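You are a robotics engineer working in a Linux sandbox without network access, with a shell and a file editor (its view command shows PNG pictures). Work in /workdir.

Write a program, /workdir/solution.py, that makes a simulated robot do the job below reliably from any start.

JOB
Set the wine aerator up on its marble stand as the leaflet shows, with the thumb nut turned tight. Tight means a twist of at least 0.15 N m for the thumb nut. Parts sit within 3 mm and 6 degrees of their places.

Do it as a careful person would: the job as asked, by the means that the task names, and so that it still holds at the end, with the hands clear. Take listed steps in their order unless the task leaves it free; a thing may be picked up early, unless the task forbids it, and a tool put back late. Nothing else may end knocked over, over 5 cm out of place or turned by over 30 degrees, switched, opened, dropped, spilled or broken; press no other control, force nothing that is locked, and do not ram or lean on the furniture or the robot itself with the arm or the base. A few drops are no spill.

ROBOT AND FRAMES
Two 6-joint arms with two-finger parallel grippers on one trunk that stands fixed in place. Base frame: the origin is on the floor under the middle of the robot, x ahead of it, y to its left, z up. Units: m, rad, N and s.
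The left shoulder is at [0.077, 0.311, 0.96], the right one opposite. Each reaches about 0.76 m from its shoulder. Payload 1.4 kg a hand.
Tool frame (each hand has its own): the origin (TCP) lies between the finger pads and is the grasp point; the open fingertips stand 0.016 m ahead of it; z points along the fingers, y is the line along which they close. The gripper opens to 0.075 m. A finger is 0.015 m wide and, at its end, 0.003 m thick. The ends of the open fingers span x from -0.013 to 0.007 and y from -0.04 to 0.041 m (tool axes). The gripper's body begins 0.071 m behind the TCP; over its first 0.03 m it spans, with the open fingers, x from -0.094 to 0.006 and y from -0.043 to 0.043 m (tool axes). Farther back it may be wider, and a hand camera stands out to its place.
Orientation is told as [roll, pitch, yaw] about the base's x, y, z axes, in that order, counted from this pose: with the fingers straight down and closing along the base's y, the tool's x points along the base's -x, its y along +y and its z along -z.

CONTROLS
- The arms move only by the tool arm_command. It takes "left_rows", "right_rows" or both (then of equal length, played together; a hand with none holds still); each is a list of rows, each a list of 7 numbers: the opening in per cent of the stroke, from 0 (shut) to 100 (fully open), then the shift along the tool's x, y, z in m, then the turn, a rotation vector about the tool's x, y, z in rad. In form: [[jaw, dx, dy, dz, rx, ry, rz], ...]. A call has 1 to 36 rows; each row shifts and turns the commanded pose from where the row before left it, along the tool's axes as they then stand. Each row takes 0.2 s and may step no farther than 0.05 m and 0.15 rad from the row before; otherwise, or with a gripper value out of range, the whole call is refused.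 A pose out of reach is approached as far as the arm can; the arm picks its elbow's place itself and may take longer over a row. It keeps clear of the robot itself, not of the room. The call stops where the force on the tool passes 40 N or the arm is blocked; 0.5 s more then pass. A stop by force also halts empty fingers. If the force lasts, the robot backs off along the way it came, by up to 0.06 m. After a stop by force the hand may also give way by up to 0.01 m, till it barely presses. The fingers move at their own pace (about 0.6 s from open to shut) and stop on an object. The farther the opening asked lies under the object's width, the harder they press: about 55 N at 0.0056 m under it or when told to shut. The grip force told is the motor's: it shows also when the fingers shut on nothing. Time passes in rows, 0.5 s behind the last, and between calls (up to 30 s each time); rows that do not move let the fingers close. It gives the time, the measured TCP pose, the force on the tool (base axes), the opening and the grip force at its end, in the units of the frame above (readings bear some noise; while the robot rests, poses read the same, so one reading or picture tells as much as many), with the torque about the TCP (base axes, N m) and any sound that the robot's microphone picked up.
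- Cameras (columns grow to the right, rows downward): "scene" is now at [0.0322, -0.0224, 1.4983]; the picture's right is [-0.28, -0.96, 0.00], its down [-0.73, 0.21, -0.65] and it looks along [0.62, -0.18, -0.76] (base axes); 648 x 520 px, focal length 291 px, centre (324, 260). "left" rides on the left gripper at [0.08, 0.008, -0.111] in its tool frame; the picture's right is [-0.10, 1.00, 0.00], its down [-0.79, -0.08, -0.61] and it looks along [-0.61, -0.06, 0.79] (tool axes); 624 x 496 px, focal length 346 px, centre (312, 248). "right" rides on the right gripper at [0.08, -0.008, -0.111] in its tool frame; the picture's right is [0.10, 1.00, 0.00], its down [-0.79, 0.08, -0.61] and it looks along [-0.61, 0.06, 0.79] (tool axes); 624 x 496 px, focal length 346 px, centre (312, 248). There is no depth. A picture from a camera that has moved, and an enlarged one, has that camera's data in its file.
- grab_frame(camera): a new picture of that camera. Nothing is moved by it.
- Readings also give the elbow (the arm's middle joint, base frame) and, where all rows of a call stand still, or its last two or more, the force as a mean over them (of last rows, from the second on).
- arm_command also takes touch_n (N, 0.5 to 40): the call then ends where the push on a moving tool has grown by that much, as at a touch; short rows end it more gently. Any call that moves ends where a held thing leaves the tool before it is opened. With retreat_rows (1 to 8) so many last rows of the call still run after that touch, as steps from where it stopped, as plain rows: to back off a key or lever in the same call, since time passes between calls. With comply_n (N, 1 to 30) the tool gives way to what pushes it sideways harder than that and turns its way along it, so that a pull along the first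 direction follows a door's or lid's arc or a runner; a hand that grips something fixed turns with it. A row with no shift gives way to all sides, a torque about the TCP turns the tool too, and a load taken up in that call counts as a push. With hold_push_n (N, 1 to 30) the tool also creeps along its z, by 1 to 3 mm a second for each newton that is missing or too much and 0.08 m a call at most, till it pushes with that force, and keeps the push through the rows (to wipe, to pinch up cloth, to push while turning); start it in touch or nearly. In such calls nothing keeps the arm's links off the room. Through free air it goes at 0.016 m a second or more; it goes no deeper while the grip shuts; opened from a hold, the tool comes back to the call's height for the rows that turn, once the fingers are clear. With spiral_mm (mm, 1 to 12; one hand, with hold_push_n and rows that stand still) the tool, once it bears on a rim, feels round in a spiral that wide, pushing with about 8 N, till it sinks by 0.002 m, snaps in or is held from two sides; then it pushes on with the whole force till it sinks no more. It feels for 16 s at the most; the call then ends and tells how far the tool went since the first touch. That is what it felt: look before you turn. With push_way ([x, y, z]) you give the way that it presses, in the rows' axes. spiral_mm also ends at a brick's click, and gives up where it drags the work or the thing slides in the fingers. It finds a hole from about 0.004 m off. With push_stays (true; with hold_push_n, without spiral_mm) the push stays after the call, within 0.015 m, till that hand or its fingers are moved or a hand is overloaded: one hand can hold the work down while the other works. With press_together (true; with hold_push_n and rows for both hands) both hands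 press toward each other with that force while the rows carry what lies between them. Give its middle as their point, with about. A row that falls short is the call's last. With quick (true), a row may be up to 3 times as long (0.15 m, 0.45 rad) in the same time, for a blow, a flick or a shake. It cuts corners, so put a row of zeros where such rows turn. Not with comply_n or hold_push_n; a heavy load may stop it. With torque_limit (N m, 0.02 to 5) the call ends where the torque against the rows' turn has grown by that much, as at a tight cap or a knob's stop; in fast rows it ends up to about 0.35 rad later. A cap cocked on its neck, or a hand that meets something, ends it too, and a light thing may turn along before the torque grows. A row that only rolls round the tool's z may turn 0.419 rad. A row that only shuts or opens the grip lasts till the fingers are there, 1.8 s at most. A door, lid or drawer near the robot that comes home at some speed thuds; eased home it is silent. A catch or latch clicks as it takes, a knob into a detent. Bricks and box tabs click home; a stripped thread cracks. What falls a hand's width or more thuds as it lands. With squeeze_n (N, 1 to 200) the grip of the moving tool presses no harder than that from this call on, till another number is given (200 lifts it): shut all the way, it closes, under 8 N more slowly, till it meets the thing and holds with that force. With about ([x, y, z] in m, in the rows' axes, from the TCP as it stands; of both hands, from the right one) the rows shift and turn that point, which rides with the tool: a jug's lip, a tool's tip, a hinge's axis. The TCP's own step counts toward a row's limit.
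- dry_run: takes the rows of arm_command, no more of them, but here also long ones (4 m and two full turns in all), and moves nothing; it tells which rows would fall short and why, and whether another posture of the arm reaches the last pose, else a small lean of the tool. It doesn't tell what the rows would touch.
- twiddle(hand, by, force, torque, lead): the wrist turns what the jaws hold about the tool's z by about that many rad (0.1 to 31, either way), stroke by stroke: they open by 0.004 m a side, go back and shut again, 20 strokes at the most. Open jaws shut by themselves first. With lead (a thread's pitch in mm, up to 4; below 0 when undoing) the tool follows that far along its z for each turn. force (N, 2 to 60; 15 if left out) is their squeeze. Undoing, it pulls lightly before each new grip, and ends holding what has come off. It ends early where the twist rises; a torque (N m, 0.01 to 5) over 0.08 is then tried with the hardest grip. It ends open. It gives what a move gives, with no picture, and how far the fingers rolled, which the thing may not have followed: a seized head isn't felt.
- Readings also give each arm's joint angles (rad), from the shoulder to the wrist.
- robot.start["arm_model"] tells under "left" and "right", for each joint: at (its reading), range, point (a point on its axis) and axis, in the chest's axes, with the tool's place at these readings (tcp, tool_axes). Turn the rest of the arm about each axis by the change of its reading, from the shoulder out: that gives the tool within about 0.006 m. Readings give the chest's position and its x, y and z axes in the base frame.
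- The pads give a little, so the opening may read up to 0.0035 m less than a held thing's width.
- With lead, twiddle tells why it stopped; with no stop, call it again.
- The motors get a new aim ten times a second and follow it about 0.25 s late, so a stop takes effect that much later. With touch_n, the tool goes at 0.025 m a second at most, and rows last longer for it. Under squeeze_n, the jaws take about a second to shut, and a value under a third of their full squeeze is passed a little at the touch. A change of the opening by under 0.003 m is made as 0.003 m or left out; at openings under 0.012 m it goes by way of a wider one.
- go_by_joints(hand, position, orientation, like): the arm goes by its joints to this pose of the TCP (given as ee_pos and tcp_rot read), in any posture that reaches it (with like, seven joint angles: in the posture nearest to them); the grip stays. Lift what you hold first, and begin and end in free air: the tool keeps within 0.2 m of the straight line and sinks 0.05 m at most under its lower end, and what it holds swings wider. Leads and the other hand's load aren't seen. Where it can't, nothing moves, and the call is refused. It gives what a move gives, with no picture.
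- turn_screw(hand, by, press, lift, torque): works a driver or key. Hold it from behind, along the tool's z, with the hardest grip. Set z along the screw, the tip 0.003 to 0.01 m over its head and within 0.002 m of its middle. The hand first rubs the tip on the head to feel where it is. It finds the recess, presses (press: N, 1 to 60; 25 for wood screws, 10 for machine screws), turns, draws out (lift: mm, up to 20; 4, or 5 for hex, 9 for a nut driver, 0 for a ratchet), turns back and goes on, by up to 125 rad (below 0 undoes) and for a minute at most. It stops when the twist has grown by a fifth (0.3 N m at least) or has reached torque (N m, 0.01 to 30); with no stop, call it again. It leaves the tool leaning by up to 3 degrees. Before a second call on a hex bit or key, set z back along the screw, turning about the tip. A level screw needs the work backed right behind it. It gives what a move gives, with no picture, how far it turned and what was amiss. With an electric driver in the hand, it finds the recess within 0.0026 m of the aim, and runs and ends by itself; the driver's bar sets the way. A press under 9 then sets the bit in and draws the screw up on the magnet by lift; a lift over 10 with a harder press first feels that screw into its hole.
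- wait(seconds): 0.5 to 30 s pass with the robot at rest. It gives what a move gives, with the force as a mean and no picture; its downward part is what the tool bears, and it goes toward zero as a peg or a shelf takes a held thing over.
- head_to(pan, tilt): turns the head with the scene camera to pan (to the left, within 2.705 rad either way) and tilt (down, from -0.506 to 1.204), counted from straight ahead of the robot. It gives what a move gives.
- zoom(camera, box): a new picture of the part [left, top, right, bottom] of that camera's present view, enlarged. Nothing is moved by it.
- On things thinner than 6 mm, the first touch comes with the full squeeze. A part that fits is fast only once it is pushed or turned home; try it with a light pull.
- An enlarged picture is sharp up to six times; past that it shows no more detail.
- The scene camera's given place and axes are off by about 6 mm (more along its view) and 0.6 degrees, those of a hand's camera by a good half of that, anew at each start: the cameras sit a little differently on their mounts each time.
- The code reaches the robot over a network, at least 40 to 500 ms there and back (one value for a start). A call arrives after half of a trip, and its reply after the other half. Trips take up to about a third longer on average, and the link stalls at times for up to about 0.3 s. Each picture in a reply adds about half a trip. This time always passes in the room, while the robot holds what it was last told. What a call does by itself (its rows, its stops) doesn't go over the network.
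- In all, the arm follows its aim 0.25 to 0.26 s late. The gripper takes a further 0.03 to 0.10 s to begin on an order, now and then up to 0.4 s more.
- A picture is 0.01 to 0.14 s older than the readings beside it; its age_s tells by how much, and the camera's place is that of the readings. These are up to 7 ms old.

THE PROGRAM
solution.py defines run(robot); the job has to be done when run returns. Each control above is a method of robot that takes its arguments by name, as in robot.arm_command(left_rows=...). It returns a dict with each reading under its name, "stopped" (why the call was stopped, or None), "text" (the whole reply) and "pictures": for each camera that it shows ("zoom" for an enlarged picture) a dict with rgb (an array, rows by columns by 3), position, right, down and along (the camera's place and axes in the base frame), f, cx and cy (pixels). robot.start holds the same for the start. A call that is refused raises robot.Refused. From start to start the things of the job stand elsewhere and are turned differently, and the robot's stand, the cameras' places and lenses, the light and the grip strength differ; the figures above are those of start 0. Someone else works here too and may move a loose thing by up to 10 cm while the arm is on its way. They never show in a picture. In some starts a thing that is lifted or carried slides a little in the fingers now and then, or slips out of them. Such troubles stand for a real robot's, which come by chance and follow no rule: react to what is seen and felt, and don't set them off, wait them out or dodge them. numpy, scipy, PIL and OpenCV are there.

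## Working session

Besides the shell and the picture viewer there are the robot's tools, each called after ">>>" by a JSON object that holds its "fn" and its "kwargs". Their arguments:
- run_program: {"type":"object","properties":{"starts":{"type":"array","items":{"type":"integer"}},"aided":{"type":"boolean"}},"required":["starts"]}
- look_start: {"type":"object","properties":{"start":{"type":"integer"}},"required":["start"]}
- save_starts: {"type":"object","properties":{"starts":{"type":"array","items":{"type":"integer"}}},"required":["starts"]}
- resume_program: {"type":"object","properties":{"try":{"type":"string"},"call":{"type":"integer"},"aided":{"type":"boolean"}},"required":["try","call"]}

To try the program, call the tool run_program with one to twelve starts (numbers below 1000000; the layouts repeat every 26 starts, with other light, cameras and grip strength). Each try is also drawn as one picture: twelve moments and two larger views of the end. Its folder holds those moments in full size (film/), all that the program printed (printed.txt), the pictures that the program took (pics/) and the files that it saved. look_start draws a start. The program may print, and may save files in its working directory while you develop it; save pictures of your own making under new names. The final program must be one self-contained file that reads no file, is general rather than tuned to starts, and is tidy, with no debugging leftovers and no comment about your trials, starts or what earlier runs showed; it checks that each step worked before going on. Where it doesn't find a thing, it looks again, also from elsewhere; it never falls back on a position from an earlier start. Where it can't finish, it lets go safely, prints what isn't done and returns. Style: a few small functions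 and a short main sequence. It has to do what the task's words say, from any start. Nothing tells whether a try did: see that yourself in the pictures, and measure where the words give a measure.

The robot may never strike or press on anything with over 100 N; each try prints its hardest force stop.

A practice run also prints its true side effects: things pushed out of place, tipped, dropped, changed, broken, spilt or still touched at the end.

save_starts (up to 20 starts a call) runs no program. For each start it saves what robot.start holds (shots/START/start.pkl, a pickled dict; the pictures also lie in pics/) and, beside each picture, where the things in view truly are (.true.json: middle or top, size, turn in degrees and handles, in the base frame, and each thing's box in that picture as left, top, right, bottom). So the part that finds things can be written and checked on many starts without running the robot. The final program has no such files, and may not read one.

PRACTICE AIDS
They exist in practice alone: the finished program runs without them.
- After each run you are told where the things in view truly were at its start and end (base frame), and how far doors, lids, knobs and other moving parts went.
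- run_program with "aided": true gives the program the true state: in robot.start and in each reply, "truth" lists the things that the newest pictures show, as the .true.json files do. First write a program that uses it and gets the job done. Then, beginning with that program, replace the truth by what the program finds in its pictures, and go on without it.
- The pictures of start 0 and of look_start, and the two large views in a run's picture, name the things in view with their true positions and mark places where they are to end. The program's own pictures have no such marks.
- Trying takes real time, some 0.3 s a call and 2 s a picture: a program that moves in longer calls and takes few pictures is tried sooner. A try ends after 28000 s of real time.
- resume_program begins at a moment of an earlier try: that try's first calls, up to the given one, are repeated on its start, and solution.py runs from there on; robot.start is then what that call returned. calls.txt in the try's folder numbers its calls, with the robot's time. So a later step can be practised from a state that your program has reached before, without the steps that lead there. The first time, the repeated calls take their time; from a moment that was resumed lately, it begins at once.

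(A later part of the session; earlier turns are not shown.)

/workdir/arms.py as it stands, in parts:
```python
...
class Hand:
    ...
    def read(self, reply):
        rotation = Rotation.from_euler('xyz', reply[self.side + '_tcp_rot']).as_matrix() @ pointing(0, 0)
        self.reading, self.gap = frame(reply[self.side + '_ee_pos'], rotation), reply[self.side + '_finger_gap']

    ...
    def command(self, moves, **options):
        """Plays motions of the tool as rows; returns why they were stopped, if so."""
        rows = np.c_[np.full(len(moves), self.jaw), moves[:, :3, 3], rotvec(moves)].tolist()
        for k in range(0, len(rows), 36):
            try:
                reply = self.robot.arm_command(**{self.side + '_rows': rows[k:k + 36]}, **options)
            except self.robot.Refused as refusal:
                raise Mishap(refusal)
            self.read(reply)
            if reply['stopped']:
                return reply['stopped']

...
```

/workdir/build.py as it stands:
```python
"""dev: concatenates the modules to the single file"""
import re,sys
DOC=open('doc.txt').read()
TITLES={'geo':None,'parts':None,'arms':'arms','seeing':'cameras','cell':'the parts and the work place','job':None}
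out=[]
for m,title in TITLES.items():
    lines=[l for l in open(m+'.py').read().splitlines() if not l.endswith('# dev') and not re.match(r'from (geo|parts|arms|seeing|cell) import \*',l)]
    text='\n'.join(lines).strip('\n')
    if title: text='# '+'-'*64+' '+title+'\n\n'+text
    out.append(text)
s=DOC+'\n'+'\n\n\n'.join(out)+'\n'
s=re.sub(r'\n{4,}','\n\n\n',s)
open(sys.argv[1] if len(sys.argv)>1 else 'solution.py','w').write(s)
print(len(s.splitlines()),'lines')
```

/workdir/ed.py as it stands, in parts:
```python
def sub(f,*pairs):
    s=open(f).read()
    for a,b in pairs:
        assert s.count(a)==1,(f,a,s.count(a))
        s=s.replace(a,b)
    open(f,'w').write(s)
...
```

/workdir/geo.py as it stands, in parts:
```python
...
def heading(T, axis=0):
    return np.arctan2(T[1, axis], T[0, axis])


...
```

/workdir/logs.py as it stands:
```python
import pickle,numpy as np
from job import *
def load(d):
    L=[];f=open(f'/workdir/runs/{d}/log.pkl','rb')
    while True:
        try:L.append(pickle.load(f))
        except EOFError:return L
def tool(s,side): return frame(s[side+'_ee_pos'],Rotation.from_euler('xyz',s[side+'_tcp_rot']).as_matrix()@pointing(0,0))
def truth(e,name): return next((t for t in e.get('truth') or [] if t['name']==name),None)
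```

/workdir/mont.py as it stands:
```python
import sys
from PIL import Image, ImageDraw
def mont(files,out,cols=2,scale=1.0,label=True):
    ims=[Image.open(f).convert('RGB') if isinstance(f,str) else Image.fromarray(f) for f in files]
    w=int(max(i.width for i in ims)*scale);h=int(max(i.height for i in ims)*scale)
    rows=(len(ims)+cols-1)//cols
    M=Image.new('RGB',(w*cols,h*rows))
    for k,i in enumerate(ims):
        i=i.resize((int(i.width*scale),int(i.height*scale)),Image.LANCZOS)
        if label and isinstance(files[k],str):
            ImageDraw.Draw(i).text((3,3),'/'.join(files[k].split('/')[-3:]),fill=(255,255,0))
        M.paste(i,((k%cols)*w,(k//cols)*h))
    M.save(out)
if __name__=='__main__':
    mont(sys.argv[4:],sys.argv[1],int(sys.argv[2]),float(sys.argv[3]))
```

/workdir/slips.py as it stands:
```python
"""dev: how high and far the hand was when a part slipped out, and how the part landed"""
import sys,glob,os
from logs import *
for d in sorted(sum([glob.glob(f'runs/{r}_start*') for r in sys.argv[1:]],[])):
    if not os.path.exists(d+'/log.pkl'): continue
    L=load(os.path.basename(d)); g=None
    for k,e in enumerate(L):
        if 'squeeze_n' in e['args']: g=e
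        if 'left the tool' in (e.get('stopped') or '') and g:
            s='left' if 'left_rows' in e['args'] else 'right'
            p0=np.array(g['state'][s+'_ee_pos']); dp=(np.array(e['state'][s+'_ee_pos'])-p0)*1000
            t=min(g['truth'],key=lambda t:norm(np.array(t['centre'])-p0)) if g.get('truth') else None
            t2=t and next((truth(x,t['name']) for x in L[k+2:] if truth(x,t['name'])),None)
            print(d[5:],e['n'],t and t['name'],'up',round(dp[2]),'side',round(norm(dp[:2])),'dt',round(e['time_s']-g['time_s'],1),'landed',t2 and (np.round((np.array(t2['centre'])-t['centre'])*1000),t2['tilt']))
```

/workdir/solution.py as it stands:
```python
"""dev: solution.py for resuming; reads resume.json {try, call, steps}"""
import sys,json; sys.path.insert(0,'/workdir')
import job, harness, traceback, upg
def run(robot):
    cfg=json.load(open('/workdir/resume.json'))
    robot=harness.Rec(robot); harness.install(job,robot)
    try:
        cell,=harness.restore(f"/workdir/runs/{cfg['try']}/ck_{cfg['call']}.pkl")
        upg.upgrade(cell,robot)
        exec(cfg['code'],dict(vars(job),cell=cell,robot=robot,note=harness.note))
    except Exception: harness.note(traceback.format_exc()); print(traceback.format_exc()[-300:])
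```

View /workdir/tmp/m.png

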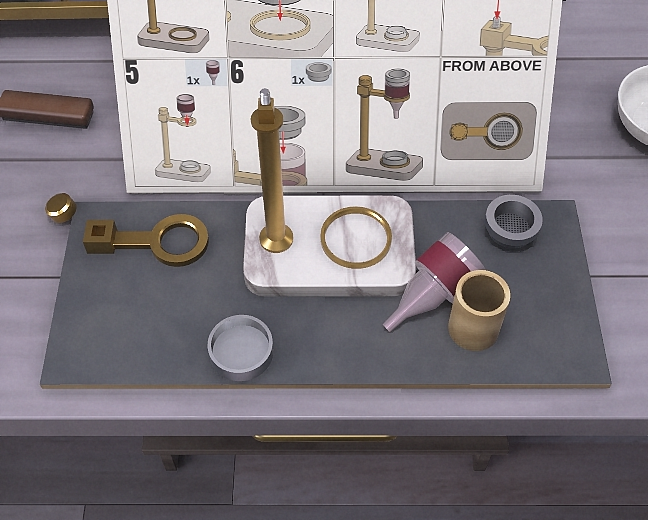

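```bash
cd /workdir
python build.py && sed -n 1,335p solution.py
```

```text
1376 lines
"""Sets a wine aerator up on its stand: drip cup, ring arm, thumb nut (turned tight), aerator, sieve.

Things are found and measured by fitting the edges of their shapes to the pictures. The head finds them; the hand's
camera guides each grasp and each insertion. Every step is checked, and one that failed is tried again.
"""

from contextlib import suppress
from functools import partial
from itertools import product

import cv2
import numpy as np
from scipy.spatial.transform import Rotation

inv, norm = np.linalg.inv, np.linalg.norm
UP = np.array([0., 0., 1.])
RNG = np.random.default_rng(0)


def unit(v):
    return v / (norm(v, axis=-1, keepdims=True) + 1e-12)


def turn(v):
    """Rotation matrices from rotation vectors, one or many."""
    K, angle = np.cross(np.eye(3), np.asarray(v, float)[..., None, :]), norm(v, axis=-1)[..., None, None]
    return np.eye(3) + np.sinc(angle / np.pi) * K + np.sinc(angle / 2 / np.pi) ** 2 / 2 * K @ K


def rotvec(R):
    return Rotation.from_matrix(R[..., :3, :3]).as_rotvec()


def frame(p=(0, 0, 0), R=np.eye(3)):
    """Pose matrices from positions and rotations, one or many."""
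    T = np.zeros(np.broadcast_shapes(np.shape(p)[:-1], np.shape(R)[:-2]) + (4, 4))
    T[..., :3, :3], T[..., :3, 3], T[..., 3, 3] = R, p, 1
    return T


def carry(T, points):
    """Points moved by one pose, or by each of many."""
    shift = T[..., :3, 3] if np.ndim(points) == 1 else T[..., None, :3, 3]
    return np.asarray(points, float) @ T[..., :3, :3].swapaxes(-1, -2) + shift


def about(point, v):
    """The motion that turns by the rotation vector v about a point."""
    R = turn(v)
    return frame(point - R @ point, R)


def spin(angles):
    return frame(R=turn(np.multiply.outer(angles, UP)))


def offset(A, B):
    """The shift and the turn, in the base's axes, that lead from pose A to pose B."""
    return np.r_[B[:3, 3] - A[:3, 3], rotvec(B @ inv(A))]


def moved(T, v):
    return frame(T[:3, 3] + v[:3], turn(v[3:]) @ T[:3, :3])


def heading(T, axis=0):
    return np.arctan2(T[1, axis], T[0, axis])


# ---------------------------------------------------------------- shapes

ANY, BRASS, RED, STEEL = range(4)


def sweep(profile, colour=ANY, x=0., half=(0, 0), sides=64):
    """Vertex grid of a (radius, height) profile, in mm, swept round a point or a rectangle."""
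    a = (np.arange(sides) + .5) * 2 * np.pi / sides
    out = np.c_[np.cos(a), np.sin(a)]
    r, z = np.array(profile, float).T
    xy = (np.sign(out) * half + [x, 0])[:, None] + out[:, None] * r[:, None] / np.cos(np.pi / sides)
    wide = np.maximum(r[:-1], r[1:])
    blocks = [(x, *(np.add(half, w) if sides == 4 else half), w * (sides > 4), low, high)
              for w, low, high in zip(wide, z, z[1:]) if high > low]
    return np.dstack([xy, np.tile(z, (sides, 1))]) / 1000, colour, np.reshape(blocks, (-1, 6)) / 1000


class Shape:
    """Faces of some vertex grids, and points along their edges with the two faces' normals."""

    def __init__(self, *grids):
        quads, normals, edges = [], [], []
        for V, colour, _ in grids:
            W = np.roll(V, -1, 0)
            q = np.stack([V[:, :-1], W[:, :-1], W[:, 1:], V[:, 1:]], 2)
            n = unit(np.cross(q[:, :, 2] - q[:, :, 0], q[:, :, 3] - q[:, :, 1]))
            quads.append(q.reshape(-1, 4, 3))
            normals.append(n.reshape(-1, 3))
            edges.append(np.stack([V[:, :-1], V[:, 1:], np.roll(n, 1, 0), n, np.full_like(n, colour)], 2))
            if np.allclose(V[:, 0], V[:, -1]):
                V, W, n = V[:, :-1], W[:, :-1], np.concatenate([n[:, -1:], n], 1)
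            else:
                up = np.broadcast_to(UP, n[:, :1].shape)
                n = np.concatenate([-up, n, up], 1)
                for j, way in ((0, -1), (-1, 1)):
                    hub = np.broadcast_to(V[:, j].mean(0), V[:, j].shape)
                    quads.append(np.stack([hub, V[:, j], W[:, j], (W[:, j] + hub) / 2], 1)[:, ::way])
                    normals.append(way * up[:, 0])
            edges.append(np.stack([V, W, n[:, :-1], n[:, 1:], np.full_like(V, colour)], 2))
        self.quads, self.normals = np.concatenate(quads), np.concatenate(normals)
        E = np.concatenate([e.reshape(-1, 5, 3) for e in edges])
        count = np.ceil(norm(E[:, 1] - E[:, 0], axis=1) / 0.0015).astype(int)
        along = np.concatenate([(np.arange(n) + .5) / n for n in count])
        start, end, self.n1, self.n2, colours = np.repeat(E, count, 0).swapaxes(0, 1)
        self.points, self.tangents = start + along[:, None] * (end - start), unit(end - start)
        self.colour, self.crease = colours[:, 0].astype(int), (self.n1 * self.n2).sum(1) < 0.9
        self.blocks = np.concatenate([blocks for *_, blocks in grids])
        self.hull = np.concatenate([V[::1 + len(V) // 9].reshape(-1, 3) for V, *_ in grids])
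        self.middle = (self.points.min(0) + self.points.max(0)) / 2
        self.span = norm(np.ptp(self.points, axis=0))

    def distance(self, points):
        """How far points lie outside the blocks that enclose the shape."""
        x, y, z = np.moveaxis(points, -1, 0).astype(np.float32, order='C')
        least = np.inf
        for middle, half_x, half_y, radius, low, high in self.blocks.tolist():
            flat = np.sqrt((abs(x - middle) - half_x).clip(0) ** 2 + (abs(y) - half_y).clip(0) ** 2) - radius
            least = np.minimum(least, flat.clip(0) ** 2 + np.maximum(low - z, z - high).clip(0) ** 2)
        return np.sqrt(least)


class Play:
    """An unknown small motion about a pivot, with the shifts and turns that are to be expected."""

    def __init__(self, pivot, shift=1., twist=1., axes=np.eye(3)):
        self.pivot, self.x, self.scale = np.array(pivot, float), np.zeros(6), np.zeros((6, 6))
        self.scale[:3, :3], self.scale[3:, 3:] = axes * shift, axes * twist
        self.doubt = np.eye(6)

    def motion(self):
        v = self.scale @ self.x
        return frame(v[:3]) @ about(self.pivot, v[3:])

    def flow(self, points):
        """How each point moves with each of the six unknowns."""
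        arm = points - self.pivot - self.scale[:3] @ self.x
        return self.scale[:3] + np.cross(self.scale[3:].T, arm[:, None]).swapaxes(1, 2)


class Body:
    """A shape at a guessed pose, moved by some plays."""

    def __init__(self, shape, guess, *plays):
        self.shape, self.guess, self.plays = shape, guess, list(plays)

    @property
    def pose(self):
        T = self.guess
        for play in self.plays[::-1]:
            T = play.motion() @ T
        return T


def camera_pose(picture):
    axes = Rotation.from_matrix(np.c_[picture['right'], picture['down'], picture['along']])
    return frame(picture['position'], axes.as_matrix())


class View(Body):
    """A picture with its camera."""

    def __init__(self, picture, guess, *plays):
        super().__init__(None, guess, *plays)
        self.rgb = picture['rgb']
        self.image = cv2.GaussianBlur(self.rgb.astype(np.float32), (0, 0), 0.9)
        self.f, self.centre = picture['f'], np.array([picture['cx'], picture['cy']]) - .5
        self.size, self.maps = np.array(self.image.shape[1::-1]), None

    def project(self, points):
        local = carry(inv(self.pose), points)
        return self.centre + self.f * local[..., :2] / np.maximum(local[..., 2:], 1e-3)

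    def colours(self):
        """For each colour, the pixels at which an edge of it may lie."""
        r, g, b = np.moveaxis(self.image + 4, 2, 0)
        brass, red = (cv2.dilate(mask.astype(np.uint8), np.ones((5, 5))) > 0
                      for mask in ((r > 1.45 * b) & (g > 1.2 * b) & (r > g), (r > 1.5 * g) & (b > .95 * g)))
        return [r > 0, brass, red, ~brass]

    def distances(self):
        """For each colour and each of 12 directions, every pixel's distance from such an edge."""
        if self.maps is None:
            light = cv2.blur(self.image.mean(2), (7, 7))[..., None] + 25
            dx, dy = (cv2.Sobel(self.image, -1, *d) / light for d in ((1, 0), (0, 1)))
            edge = cv2.Canny((dx * 1000).astype(np.int16), (dy * 1000).astype(np.int16), 80, 160, L2gradient=True) > 0
            xx, yy, xy = (cv2.GaussianBlur(v.sum(2), (0, 0), 1.2) for v in (dx * dx, dy * dy, dx * dy))
            way = np.arctan2(2 * xy, xx - yy) * 6 / np.pi
            masks = [edge & mask for mask in self.colours()]
            fits = [np.abs((way - k + 6) % 12 - 6) < 1.0 for k in range(12)]
            self.maps = np.array([[cv2.distanceTransform((~(m & f)).astype(np.uint8), cv2.DIST_L2, 3).clip(0, 60) * 4
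                                   for f in fits] for m in masks]).astype(np.uint8)
        return self.maps


def hidden(view, points, bodies):
    """Which points lie behind a face of the bodies."""
    to_camera = inv(view.pose)
    points = carry(to_camera, points)
    u, out = (points[:, :2] / points[:, 2:]).astype(np.float32), np.zeros(len(points), bool)
    for body in bodies:
        T = to_camera @ body.pose
        q, n = carry(T, body.shape.quads), body.shape.normals @ T[:3, :3].T
        keep = ((q[:, 0] * n).sum(1) < 0) & (q[:, :, 2].min(1) > 0.01)
        if not keep.any():
            continue
        q, n = q[keep], n[keep]
        w = (q[..., :2] / q[..., 2:]).astype(np.float32)
        low, high = w.min(1), w.max(1)
        near = np.flatnonzero(((u >= low.min(0)) & (u <= high.max(0))).all(1) & ~out)
        x, y = u[near, :1], u[near, 1:]
        i, j = np.nonzero((x >= low[:, 0]) & (x <= high[:, 0]) & (y >= low[:, 1]) & (y <= high[:, 1]))
        i = near[i]
        side, to = np.roll(w, -1, 1)[j] - w[j], u[i, None] - w[j]
        inside = (side[..., 0] * to[..., 1] - side[..., 1] * to[..., 0] <= 1e-12).all(1)
        out[i[inside & (((points[i] - q[j, 0]) * n[j]).sum(1) < -5e-5)]] = True
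    return out


class Outline:
    """The edge points of a body that a view should show, their pixels and the normals there."""

    def __init__(self, view, body, scene, most=500, framed=True):
        shape, T = body.shape, body.pose
        sight = carry(inv(T), view.pose[:3, 3]) - shape.points
        a, b = (sight * shape.n1).sum(1) > 0, (sight * shape.n2).sum(1) > 0
        k = np.flatnonzero((a != b) | (a & shape.crease))
        points = carry(T, shape.points[k])
        u, depth = view.project(points), carry(inv(view.pose), points)[:, 2]
        seen = np.flatnonzero((depth > 0.03) & ((u > 4) & (u < view.size - 5) | (not framed)).all(1))
        seen = seen[::1 + len(seen) // (2 * most)]
        covered = hidden(view, points[seen], {body, *scene})
        seen, self.bare = seen[~covered], 1 - covered.sum() / (len(covered) + 1)
        self.view, self.body, self.index = view, body, k[seen]
        self.points, self.u, self.depth = points[seen], u[seen], depth[seen]
        self.colour, self.weight = shape.colour[self.index], np.where((a != b)[self.index], 1, .5)
        along = unit(view.project(self.points + 1e-4 * shape.tangents[self.index] @ T[:3, :3].T) - self.u)
        self.normal = np.c_[-along[:, 1], along[:, 0]]

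    def gain(self):
        """Pixels per metre that a point moves along the base's axes."""
        R, ray = self.view.pose[:3, :3], (self.u - self.view.centre) / self.view.f
        return (R.T[:2] - ray[:, :, None] * R.T[2]) * (self.view.f / self.depth)[:, None, None]

    def flow(self, play):
        sign = (play in self.body.plays) - (play in self.view.plays)
        return sign * self.gain() @ play.flow(self.points)

    def score(self, u, tolerance):
        """How well the outline, drawn at each of many sets of pixels, meets edges of its colours and directions."""
        x, y = ((u[..., k] + .5).astype(np.int32).clip(0, self.view.size[k] - 1) for k in (0, 1))
        way = np.round(np.arctan2(self.normal[:, 1], self.normal[:, 0]) * 12 / np.pi).astype(int) % 12
        near = np.clip(1 - (np.arange(256) / 4 / tolerance) ** 2, 0, 1).astype(np.float32)
        return near[self.view.distances()[self.colour, way, y, x]] @ self.weight

    def edges(self, reach):
        """Offsets and strengths of the picture's edges along each normal."""
        steps = np.arange(-reach - 2, reach + 3)
        along = np.c_[self.normal[:, 1], -self.normal[:, 0]]
        line = self.u[:, None] + self.normal[:, None] * steps[:, None]
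        profile = np.mean([cv2.remap(self.view.image, (line + t * along[:, None]).astype(np.float32), None,
                                     cv2.INTER_LINEAR, borderMode=cv2.BORDER_REPLICATE) for t in (-3, -1, 1, 3)], 0)
        slope = norm(profile[:, 2:] - profile[:, :-2], axis=2)
        before, peak, after = slope[:, :-2], slope[:, 1:-1], slope[:, 2:]
        place = steps[2:-2] + (after - before) / 2 / np.maximum(2 * peak - before - after, 1e-6)
        contrast = peak / (profile[:, 2:-2].mean(2) + 25)
        strength = np.clip((contrast - 0.03) / 0.15, 0, 1) * (peak >= before) * (peak > after)
        return np.where(strength > 0, place, 99), strength


def outlines(views, bodies, others=(), most=500):
    found = [Outline(view, body, [*bodies, *others], most) for view in views for body in bodies]
    return [o for o in found if len(o.u) > 5]


def search(views, bodies, play, others=(), tries=2000):
    """Sets one play to where the bodies' outlines fall best on the pictures' edges."""
    found = outlines(views, bodies, others, 150)
    if not found:
        return
    flows = [o.flow(play).astype(np.float32) for o in found]
    across = np.concatenate([np.einsum('ni,nij->nj', o.normal, f) for o, f in zip(found, flows)])
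    spread = across.T @ across / len(across)
    trials = RNG.normal(size=(tries, 6)) - play.x
    trials[0] = 0
    for tolerance in np.geomspace(max(np.sqrt(np.trace(spread)) / 3, 4), 2.5, 7):
        score = -0.002 * len(across) * ((trials + play.x) ** 2).sum(1)
        for o, flow in zip(found, flows):
            shifts = trials.astype(np.float32) @ flow.reshape(-1, 6).T
            score += o.score(o.u.astype(np.float32) + shifts.reshape(len(trials), -1, 2), tolerance)
        best = trials[np.argsort(-score)[:60]]
        jitter = np.linalg.cholesky(inv(spread * 12 / tolerance ** 2 + 3 * np.eye(6)))
        trials = np.r_[best, np.repeat(best, 20, 0) + RNG.normal(size=(1200, 6)) @ jitter.T]
    play.x += best[0]


def refine(views, bodies, others=(), widths=(4, 2, 1.2)):
    """Fits all plays together to the nearest edges; gives the outlines, each with the points that meet an edge."""
    plays = list(dict.fromkeys(p for item in [*views, *bodies] for p in item.plays))
    for width in widths:
        found = outlines(views, bodies, others)
        if not found:
            return []
        J = np.concatenate([np.hstack([np.einsum('ni,nij->nj', o.normal, o.flow(p)) for p in plays]) for o in found])
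        place, strength = map(np.concatenate, zip(*[o.edges(int(3 * width)) for o in found]))
        trust = np.concatenate([0.3 * o.weight ** 2 for o in found])
        x, step, rows = np.concatenate([p.x for p in plays]), np.zeros(J.shape[1]), np.arange(len(J))
        for scale in np.linspace(1, .6, 6) * width:
            miss = place - (J @ step)[:, None]
            weight = strength / (1 + (miss / scale) ** 2) ** 2
            pick = weight.argmax(1)
            w = weight[rows, pick] * trust / max(1, scale) ** 2
            doubt = inv((J.T * w) @ J + np.eye(len(x)))
            step = doubt @ (J.T @ (w * place[rows, pick]) - x)
        for play, k in zip(plays, range(0, len(x), 6)):
            play.x, play.doubt = play.x + step[k:k + 6], doubt[k:k + 6, k:k + 6]
    met = ((np.abs(miss) < 1.5) * np.minimum(3 * strength, 1)).max(1)
    for o, hits in zip(found, np.split(met, np.cumsum([len(o.u) for o in found]))):
        o.hits = hits
    return found


def share(found):
    """The share of the outlines that the pictures show."""
    return sum(o.hits @ o.weight ** 2 for o in found) / (5 + sum(o.weight @ o.weight for o in found))
```

```bash
cd /workdir && cat > lint.py <<'EOF'
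"""dev: names that are defined but never used in solution.py"""
import re,ast
s=open('solution.py').read(); t=ast.parse(s)
names={n.name for n in ast.walk(t) if isinstance(n,(ast.FunctionDef,ast.ClassDef))}|{n.id for n in ast.walk(t) if isinstance(n,ast.Name) and isinstance(n.ctx,ast.Store)}|{n.attr for n in ast.walk(t) if isinstance(n,ast.Attribute) and isinstance(n.ctx,ast.Store)}|{a.arg for a in ast.walk(t) if isinstance(a,ast.arg)}
print('once:',sorted(n for n in names if len(re.findall(r'\b'+n+r'\b',s))<2))
print('dev:',re.findall(r'.*(?:note\(|checkpoint|truth|open\().*',s)); print('longest',max(map(len,s.splitlines())),'lines',len(s.splitlines()))
EOF
grep -n "heading" *.py | grep -v "^solution" | cut -c1-80; python - <<'EOF'
from ed import *
sub('geo.py',("def heading(T, axis=0):\n    return np.arctan2(T[1, axis], T[0, axis])\n\n\n",""))
EOF
python build.py; python lint.py; mkdir -p old/v30; cp geo.py parts.py arms.py seeing.py cell.py job.py solution.py old/v30/
```

```text
geo.py:60:def heading(T, axis=0):
wall.py:18:    print(d[14:],round(np.degrees(heading(c.board.pose))),*best[:4],n
1372 lines
once: []
dev: ['def in_the_open(cell, thing, view, found):', '        fits = {thing: best_fit(thing, [f for item in found[thing].items() for f in in_the_open(cell, thing, *item)], cell.seen)']
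longest 131 lines 1372
```

>>> {"fn": "run_program", "kwargs": {"starts": [13,14,15,16,17,18,19,20]}}

```text
start 13: the program ran to its end; ended at 643 s after 362 calls; force stops 0; side effects: none; picture: runs/030_start13/film.png
truly, at the start (base frame, m): marble aerator stand middle [0.503, 0.034, 0.88], turned -89.0 degrees; drip cup middle [0.406, 0.163, 0.778], turned -89.0 degrees; ring arm middle [0.51, 0.209, 0.779], turned -89.0 degrees; wine aerator middle [0.39, 0.044, 0.819], turned -111.0 degrees; sediment sieve middle [0.485, -0.217, 0.779], turned 52.0 degrees; thumb nut middle [0.41, 0.243, 0.778], turned -89.0 degrees; black work board middle [0.463, 0.039, 0.796], turned -89.0 degrees
truly, at the end (base frame, m): marble aerator stand middle [0.505, 0.033, 0.88], turned -90.0 degrees; drip cup middle [0.505, 0.008, 0.798], turned -31.0 degrees; ring arm middle [0.505, 0.039, 0.969], turned -90.0 degrees; wine aerator middle [0.504, 0.009, 0.957], turned -119.0 degrees; sediment sieve middle [0.503, 0.008, 1.005], turned 107.0 degrees; thumb nut middle [0.505, 0.083, 0.988], turned -106.0 degrees; black work board middle [0.463, 0.038, 0.796], turned -89.0 degrees
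truly, parts that move: middle table drawer slides from 0 (shut) to 330 (open) mm: 0 at the start, 0 to 0 on the way, 0 at the end; left table drawer slides from 0 (shut) to 330 (open) mm: 0 at the start, 0 to 0 on the way, 0 at the end; right table drawer slides from 0 (shut) to 330 (open) mm: 0 at the start, 0 to 0 on the way, 0 at the end

start 14: the program ran to its end; ended at 562 s after 428 calls; force stops 0; side effects: none; picture: runs/030_start14/film.png
truly, at the start (base frame, m): marble aerator stand middle [0.575, 0.002, 0.88], turned -45.0 degrees; drip cup middle [0.446, -0.013, 0.778], turned -66.0 degrees; ring arm middle [0.458, 0.133, 0.779], turned -45.0 degrees; wine aerator middle [0.607, -0.15, 0.822], turned -45.0 degrees; sediment sieve middle [0.506, -0.135, 0.779], turned 127.0 degrees; thumb nut middle [0.415, 0.048, 0.778], turned 134.0 degrees; coaster middle [0.304, 0.53, 0.763], turned -45.0 degrees; coaster middle [0.389, 0.446, 0.763], turned -35.0 degrees; power and volume knob middle [0.501, 0.623, 0.892], turned to -0.0 degrees (shut 0.0, open 240.0); bottle stopper middle [0.562, 0.541, 1.073], turned -35.0 degrees; whisky bottle middle [0.562, 0.541, 0.943], turned -35.0 degrees; record brush middle [0.488, 0.347, 0.771], turned -53.0 degrees; black work board middle [0.543, -0.022, 0.796], turned -45.0 degrees; bottle stopper middle [0.65, 0.46, 1.009], turned -57.0 degrees; pickup head middle [0.557, 0.713, 0.915], turned to -4.1 degrees (shut -9.0, open 2.0); turntable platter middle [0.431, 0.818, 0.891], turned to -0.0 degrees (shut 0.0, open 360.0)
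truly, at the end (base frame, m): marble aerator stand middle [0.577, 0.001, 0.88], turned -45.0 degrees; drip cup middle [0.594, -0.016, 0.798], turned -82.0 degrees; ring arm middle [0.573, 0.005, 0.969], turned -45.0 degrees; wine aerator middle [0.608, -0.15, 0.822], turned -45.0 degrees; sediment sieve middle [0.506, -0.137, 0.779], turned 126.0 degrees; thumb nut middle [0.541, 0.036, 0.988], turned 122.0 degrees; coaster middle [0.389, 0.446, 0.763], turned -35.0 degrees; coaster middle [0.304, 0.53, 0.763], turned -45.0 degrees; record brush middle [0.488, 0.347, 0.771], turned -53.0 degrees; bottle stopper middle [0.562, 0.541, 1.073], turned -35.0 degrees; whisky bottle middle [0.562, 0.541, 0.943], turned -35.0 degrees
truly, parts that move: power and volume knob turns from 0 (shut) to 240 (open) degrees: -0 at the start, -0 to -0 on the way, -0 at the end; pickup head turns from -9 (shut) to 2 (open) degrees: -4.1 at the start, -4.1 to -4.1 on the way, -4.1 at the end; turntable platter turns from 0 (shut) to 360 (open) degrees: -0 at the start, -0 to -0 on the way, -0 at the end; middle table drawer slides from 0 (shut) to 330 (open) mm: 0 at the start, 0 to 0 on the way, 0 at the end; speed knob turns from 0 (shut) to 60 (open) degrees: 60 at the start, 60 to 60 on the way, 60 at the end; left table drawer slides from 0 (shut) to 330 (open) mm: 0 at the start, 0 to 0 on the way, 0 at the end
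A step failed: the aerator cannot be gripped where it lies
A step failed: the aerator cannot be gripped where it lies
A step failed: the aerator cannot be gripped where it lies
A step failed: the aerator cannot be gripped where it lies
A step failed: the aerator cannot be gripped where it lies
A step failed: the aerator cannot be gripped where it lies
A step failed: the aerator cannot be gripped where it lies
A step failed: the aerator cannot be gripped where it lies
A step failed: the aerator cannot be gripped where it lies
Not done: place the aerator, place the sieve

start 15: the program ran to its end; ended at 639 s after 363 calls; force stops 0; side effects: none; picture: runs/030_start15/film.png
truly, at the start (base frame, m): marble aerator stand middle [0.451, -0.009, 0.88], turned -26.0 degrees; drip cup middle [0.412, 0.134, 0.778], turned 56.0 degrees; ring arm middle [0.518, 0.17, 0.779], turned -90.0 degrees; wine aerator middle [0.417, -0.225, 0.819], turned -133.0 degrees; sediment sieve middle [0.508, -0.205, 0.781], turned -90.0 degrees; thumb nut middle [0.418, 0.205, 0.778], turned -90.0 degrees
truly, at the end (base frame, m): marble aerator stand middle [0.454, -0.002, 0.88], turned -30.0 degrees; drip cup middle [0.475, -0.014, 0.798], turned 71.0 degrees; ring arm middle [0.45, 0.0, 0.969], turned -31.0 degrees; wine aerator middle [0.476, -0.015, 0.957], turned -118.0 degrees; sediment sieve middle [0.476, -0.015, 1.005], turned -105.0 degrees; thumb nut middle [0.411, 0.023, 0.988], turned -112.0 degrees
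truly, parts that move: middle table drawer slides from 0 (shut) to 330 (open) mm: 0 at the start, 0 to 0 on the way, 0 at the end; left table drawer slides from 0 (shut) to 330 (open) mm: 0 at the start, 0 to 0 on the way, 0 at the end; right table drawer slides from 0 (shut) to 330 (open) mm: 0 at the start, 0 to 0 on the way, 0 at the end

start 16: the program ran to its end; ended at 804 s after 456 calls; force stops 0; side effects: aerator body on the floor; aerator body was dropped, not set down; picture: runs/030_start16/film.png
truly, at the start (base frame, m): marble aerator stand middle [0.508, -0.005, 0.88], turned -90.0 degrees; drip cup middle [0.389, 0.016, 0.778], turned 44.0 degrees; ring arm middle [0.518, 0.17, 0.779], turned -90.0 degrees; wine aerator middle [0.381, -0.166, 0.819], turned 148.0 degrees; sediment sieve middle [0.51, -0.168, 0.781], turned 39.0 degrees; thumb nut middle [0.458, 0.218, 0.778], turned -63.0 degrees; black work board middle [0.468, 0.0, 0.796], turned -90.0 degrees; aerator leaflet middle [0.678, -0.01, 0.893], turned -90.0 degrees
truly, at the end (base frame, m): marble aerator stand middle [0.509, -0.006, 0.88], turned -91.0 degrees; drip cup middle [0.509, -0.03, 0.798], turned 119.0 degrees; ring arm middle [0.51, -0.001, 0.969], turned -91.0 degrees; wine aerator middle [0.566, -0.122, 0.021], turned 74.0 degrees; sediment sieve middle [0.51, -0.169, 0.781], turned 39.0 degrees; thumb nut middle [0.51, 0.044, 0.988], turned -93.0 degrees
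truly, parts that move: middle table drawer slides from 0 (shut) to 330 (open) mm: 0 at the start, 0 to 0 on the way, 0 at the end; left table drawer slides from 0 (shut) to 330 (open) mm: 0 at the start, 0 to 0 on the way, 0 at the end
A step failed: stopped in row 6 (right hand): the held thing left the tool; the commanded pose is now the measured one
A step failed: the aerator is not where it was
A step failed: the aerator is not where it was
A step failed: the aerator is not where it was
A step failed: the aerator is not where it was
A step failed: the aerator is not where it was
A step failed: the aerator is not where it was
A step failed: the aerator is not where it was
A step failed: the aerator is not where it was
Not done: place the aerator, place the sieve

start 17: the program ran to its end; ended at 690 s after 397 calls; force stops 0; side effects: none; picture: runs/030_start17/film.png
truly, at the start (base frame, m): marble aerator stand middle [0.458, 0.045, 0.88], turned -90.0 degrees; drip cup middle [0.353, 0.095, 0.778], turned 65.0 degrees; ring arm middle [0.468, 0.22, 0.779], turned -90.0 degrees; wine aerator middle [0.428, -0.082, 0.819], turned -180.0 degrees; sediment sieve middle [0.461, -0.211, 0.778], turned 129.0 degrees; thumb nut middle [0.374, -0.012, 0.778], turned -25.0 degrees; black work board middle [0.418, 0.05, 0.796], turned -90.0 degrees; aerator leaflet middle [0.628, 0.04, 0.893], turned -90.0 degrees; tumbler middle [0.63, -0.46, 0.806], turned -90.0 degrees; middle table drawer middle [0.513, 0.05, 0.639], slid to 0.0 (shut 0.0, open 0.33); dip dish middle [0.62, -0.31, 0.78], turned -90.0 degrees; right table drawer middle [0.513, -0.537, 0.639], slid to 0.0 (shut 0.0, open 0.33)
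truly, at the end (base frame, m): marble aerator stand middle [0.461, 0.044, 0.88], turned -91.0 degrees; drip cup middle [0.461, 0.019, 0.798], turned 94.0 degrees; ring arm middle [0.461, 0.049, 0.969], turned -91.0 degrees; wine aerator middle [0.461, 0.019, 0.957], turned -169.0 degrees; sediment sieve middle [0.46, 0.02, 1.005], turned 149.0 degrees; thumb nut middle [0.462, 0.094, 0.988], turned 3.0 degrees; black work board middle [0.419, 0.049, 0.796], turned -90.0 degrees
truly, parts that move: middle table drawer slides from 0 (shut) to 330 (open) mm: 0 at the start, 0 to 0 on the way, 0 at the end; right table drawer slides from 0 (shut) to 330 (open) mm: 0 at the start, 0 to 0 on the way, 0 at the end
A step failed: stopped in row 5 (left hand): the held thing left the tool; the commanded pose is now the measured one

start 18: the program ran to its end; ended at 611 s after 459 calls; force stops 0; side effects: none; picture: runs/030_start18/film.png
truly, at the start (base frame, m): marble aerator stand middle [0.504, 0.052, 0.88], turned -179.0 degrees; drip cup middle [0.487, 0.187, 0.778], turned -40.0 degrees; ring arm middle [0.568, 0.22, 0.779], turned -90.0 degrees; wine aerator middle [0.551, -0.067, 0.819], turned -42.0 degrees; sediment sieve middle [0.541, -0.191, 0.781], turned 93.0 degrees; thumb nut middle [0.468, 0.255, 0.778], turned -90.0 degrees; black work board middle [0.518, 0.05, 0.796], turned -90.0 degrees
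truly, at the end (base frame, m): marble aerator stand middle [0.506, 0.052, 0.88], turned -179.0 degrees; drip cup middle [0.481, 0.052, 0.798], turned -40.0 degrees; ring arm middle [0.512, 0.052, 0.969], turned -179.0 degrees; wine aerator middle [0.482, 0.053, 0.957], turned -27.0 degrees; sediment sieve middle [0.482, 0.052, 1.005], turned 123.0 degrees; thumb nut middle [0.556, 0.053, 0.988], turned -130.0 degrees
truly, parts that move: middle table drawer slides from 0 (shut) to 330 (open) mm: 0 at the start, 0 to 0 on the way, 0 at the end; right table drawer slides from 0 (shut) to 330 (open) mm: 0 at the start, 0 to 0 on the way, 0 at the end

start 19: the program ran to its end; ended at 205 s after 177 calls; force stops 0; side effects: none; picture: runs/030_start19/film.png
truly, at the start (base frame, m): marble aerator stand middle [0.433, 0.144, 0.88], turned -45.0 degrees; drip cup middle [0.274, 0.168, 0.778], turned -45.0 degrees; ring arm middle [0.318, 0.29, 0.779], turned 145.0 degrees; wine aerator middle [0.53, 0.054, 0.819], turned -91.0 degrees; sediment sieve middle [0.358, 0.075, 0.781], turned 113.0 degrees; thumb nut middle [0.258, 0.091, 0.773], turned 125.0 degrees; record brush middle [0.346, 0.488, 0.771], turned -53.0 degrees; aerator leaflet middle [0.557, 0.26, 0.893], turned -45.0 degrees; coaster middle [0.247, 0.587, 0.763], turned -35.0 degrees; whisky bottle middle [0.509, 0.601, 0.911], turned -57.0 degrees; black work board middle [0.402, 0.119, 0.796], turned -45.0 degrees; screw cap middle [0.663, 0.343, 0.975], turned 135.0 degrees; whisky bottle middle [0.421, 0.682, 0.943], turned -35.0 degrees; screw cap middle [0.657, 0.337, 1.127], turned 135.0 degrees; booklet middle [0.663, 0.491, 0.855], turned 45.0 degrees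; booklet middle [0.658, 0.505, 0.855], turned 45.0 degrees
truly, at the end (base frame, m): marble aerator stand middle [0.433, 0.144, 0.88], turned -45.0 degrees; drip cup middle [0.452, 0.126, 0.798], turned -75.0 degrees; ring arm middle [0.319, 0.244, 0.779], turned -10.0 degrees; wine aerator middle [0.53, 0.054, 0.819], turned -91.0 degrees; sediment sieve middle [0.358, 0.075, 0.781], turned 113.0 degrees; thumb nut middle [0.258, 0.091, 0.773], turned 125.0 degrees; record brush middle [0.346, 0.488, 0.771], turned -53.0 degrees; aerator leaflet middle [0.557, 0.26, 0.893], turned -45.0 degrees; black work board middle [0.402, 0.119, 0.796], turned -45.0 degrees; coaster middle [0.247, 0.587, 0.763], turned -35.0 degrees; whisky bottle middle [0.509, 0.601, 0.911], turned -57.0 degrees; screw cap middle [0.663, 0.343, 0.975], turned 135.0 degrees; bottle stopper middle [0.421, 0.682, 1.073], turned -35.0 degrees; whisky bottle middle [0.421, 0.682, 0.943], turned -35.0 degrees; screw cap middle [0.657, 0.337, 1.127], turned 135.0 degrees; coaster middle [0.163, 0.672, 0.763], turned -45.0 degrees
truly, parts that move: middle table drawer slides from 0 (shut) to 330 (open) mm: 0 at the start, 0 to 0 on the way, 0 at the end
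A step failed: the arm has met something
A step failed: the arm has met something
A step failed: the arm has met something
A step failed: the arm has met something
A step failed: the arm has met something
A step failed: the arm has met something
A step failed: the arm has met something
A step failed: the arm has met something
A step failed: the arm has met something
Not done: place the ring arm, place the thumb nut, tighten the thumb nut, place the aerator, place the sieve

start 20: the program ran to its end; ended at 613 s after 355 calls; force stops 0; side effects: none; picture: runs/030_start20/film.png
truly, at the start (base frame, m): marble aerator stand middle [0.458, 0.037, 0.88], turned -45.0 degrees; drip cup middle [0.314, 0.021, 0.778], turned -139.0 degrees; ring arm middle [0.342, 0.168, 0.779], turned -45.0 degrees; wine aerator middle [0.386, -0.035, 0.819], turned -123.0 degrees; sediment sieve middle [0.613, -0.129, 0.781], turned 172.0 degrees; thumb nut middle [0.246, 0.121, 0.778], turned -45.0 degrees; black work board middle [0.427, 0.012, 0.796], turned -45.0 degrees; aerator leaflet middle [0.592, 0.154, 0.893], turned -45.0 degrees; record brush middle [0.382, 0.382, 0.771], turned -53.0 degrees
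truly, at the end (base frame, m): marble aerator stand middle [0.461, 0.035, 0.88], turned -45.0 degrees; drip cup middle [0.478, 0.017, 0.798], turned 161.0 degrees; ring arm middle [0.457, 0.038, 0.969], turned -46.0 degrees; wine aerator middle [0.478, 0.017, 0.957], turned -137.0 degrees; sediment sieve middle [0.478, 0.017, 1.005], turned 171.0 degrees; thumb nut middle [0.426, 0.07, 0.988], turned -104.0 degrees; record brush middle [0.382, 0.382, 0.771], turned -53.0 degrees; coaster middle [0.283, 0.481, 0.763], turned -35.0 degrees; coaster middle [0.198, 0.566, 0.763], turned -45.0 degrees; bottle stopper middle [0.456, 0.576, 1.073], turned -35.0 degrees; whisky bottle middle [0.456, 0.576, 0.943], turned -35.0 degrees; bottle stopper middle [0.544, 0.495, 1.009], turned -57.0 degrees; whisky bottle middle [0.544, 0.495, 0.911], turned -57.0 degrees; aerator leaflet middle [0.592, 0.154, 0.893], turned -45.0 degrees
truly, parts that move: middle table drawer slides from 0 (shut) to 330 (open) mm: 0 at the start, 0 to 0 on the way, 0 at the end; speed knob turns from 0 (shut) to 60 (open) degrees: 60 at the start, 60 to 60 on the way, 60 at the end
```

```bash
cd /workdir
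grep -n "" runs/030_start16/calls.txt | sed -n 318,375p | cut -d: -f2 | tr '\n' ';' | sed 's/arm_command/A/g; s/zoom/z/g; s/ s / /g'; ls runs/030_start16/pics | sed -n '1,3p'; ls runs/030_start16/pics | wc -l
```

```text
318 570.6 A;319 571.9 A;320 573.2 A;321 573.6 z;322 576.1 A;323 579.8 A;324 580.1 z;325 581.1 z;326 582.1 z;327 583.0 z;328 587.7 A;329 588.1 z;330 590.0 A;331 590.4 z;332 592.5 A;333 592.9 z;334 594.8 A;335 595.9 A;336 598.0 A;337 600.3 A;338 600.6 z;339 607.2 A;340 608.2 A;341 609.4 A;342 610.6 A;343 612.3 A;344 614.0 A;345 616.9 A;346 617.3 z;347 618.3 z;348 619.2 z;349 620.1 z;350 620.7 z;351 621.3 z;352 621.8 z;353 628.4 A;354 628.7 z;355 629.8 z;356 630.8 z;357 633.1 A;358 634.2 A;359 635.9 A;360 637.6 A;361 641.3 A;362 641.7 z;363 642.7 z;364 643.7 z;365 644.6 z;366 651.1 A;367 651.5 z;368 652.5 z;369 653.6 z;370 655.9 A;371 656.9 A;372 658.6 A;373 660.3 A;374 664.2 A;375 664.6 z;000_left.json
000_left.png
000_right.json
376
```

View /workdir/runs/030_start16/film.png

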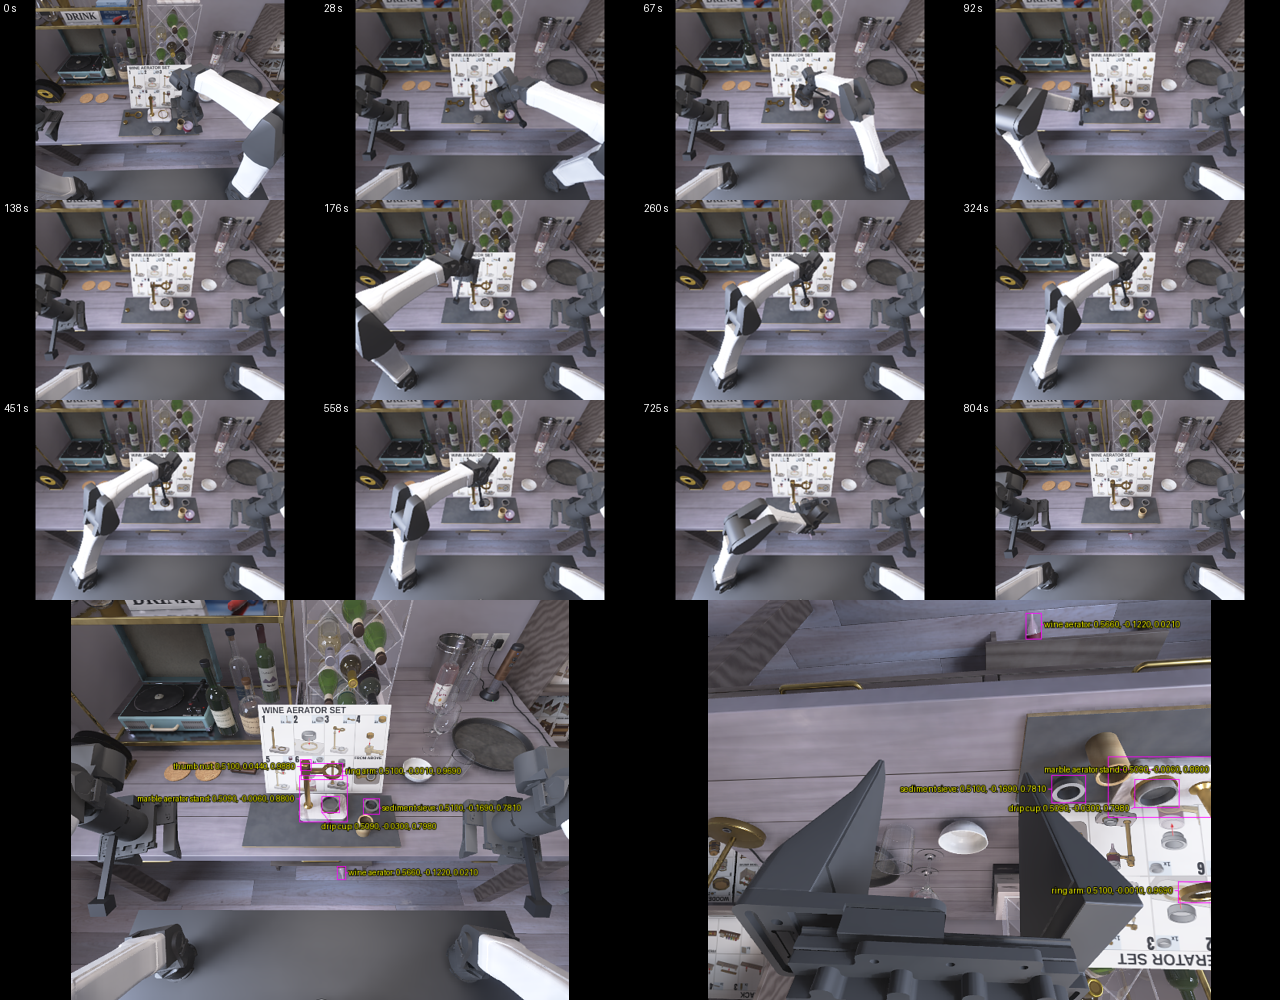

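```bash
cd /workdir && python - <<'EOF'
calls=[l.split() for l in open('runs/030_start16/calls.txt')]
import glob
P=sorted(glob.glob('runs/030_start16/pics/*.png'))[3:]
Z=[c[0] for c in calls if c[-1] in('zoom','grab_frame')]
print(len(P),len(Z)); m=dict(zip(Z,P))
print([(k,m[k][-14:]) for k in m if 329<=int(k)<=356])
open('tmp/l.txt','w').write(' '.join(m[k] for k in ('333','338','346','347','351','354')))
EOF
python mont.py tmp/m.png 3 0.66 $(cat tmp/l.txt)
```

```text
185 185
[('329', 's/373_zoom.png'), ('331', 's/375_zoom.png'), ('333', 's/377_zoom.png'), ('338', 's/382_zoom.png'), ('346', 's/390_zoom.png'), ('347', 's/391_zoom.png'), ('348', 's/392_zoom.png'), ('349', 's/394_zoom.png'), ('350', 's/395_zoom.png'), ('351', 's/396_zoom.png'), ('352', 's/397_zoom.png'), ('354', 's/399_zoom.png'), ('355', 's/400_zoom.png'), ('356', 's/401_zoom.png')]
```

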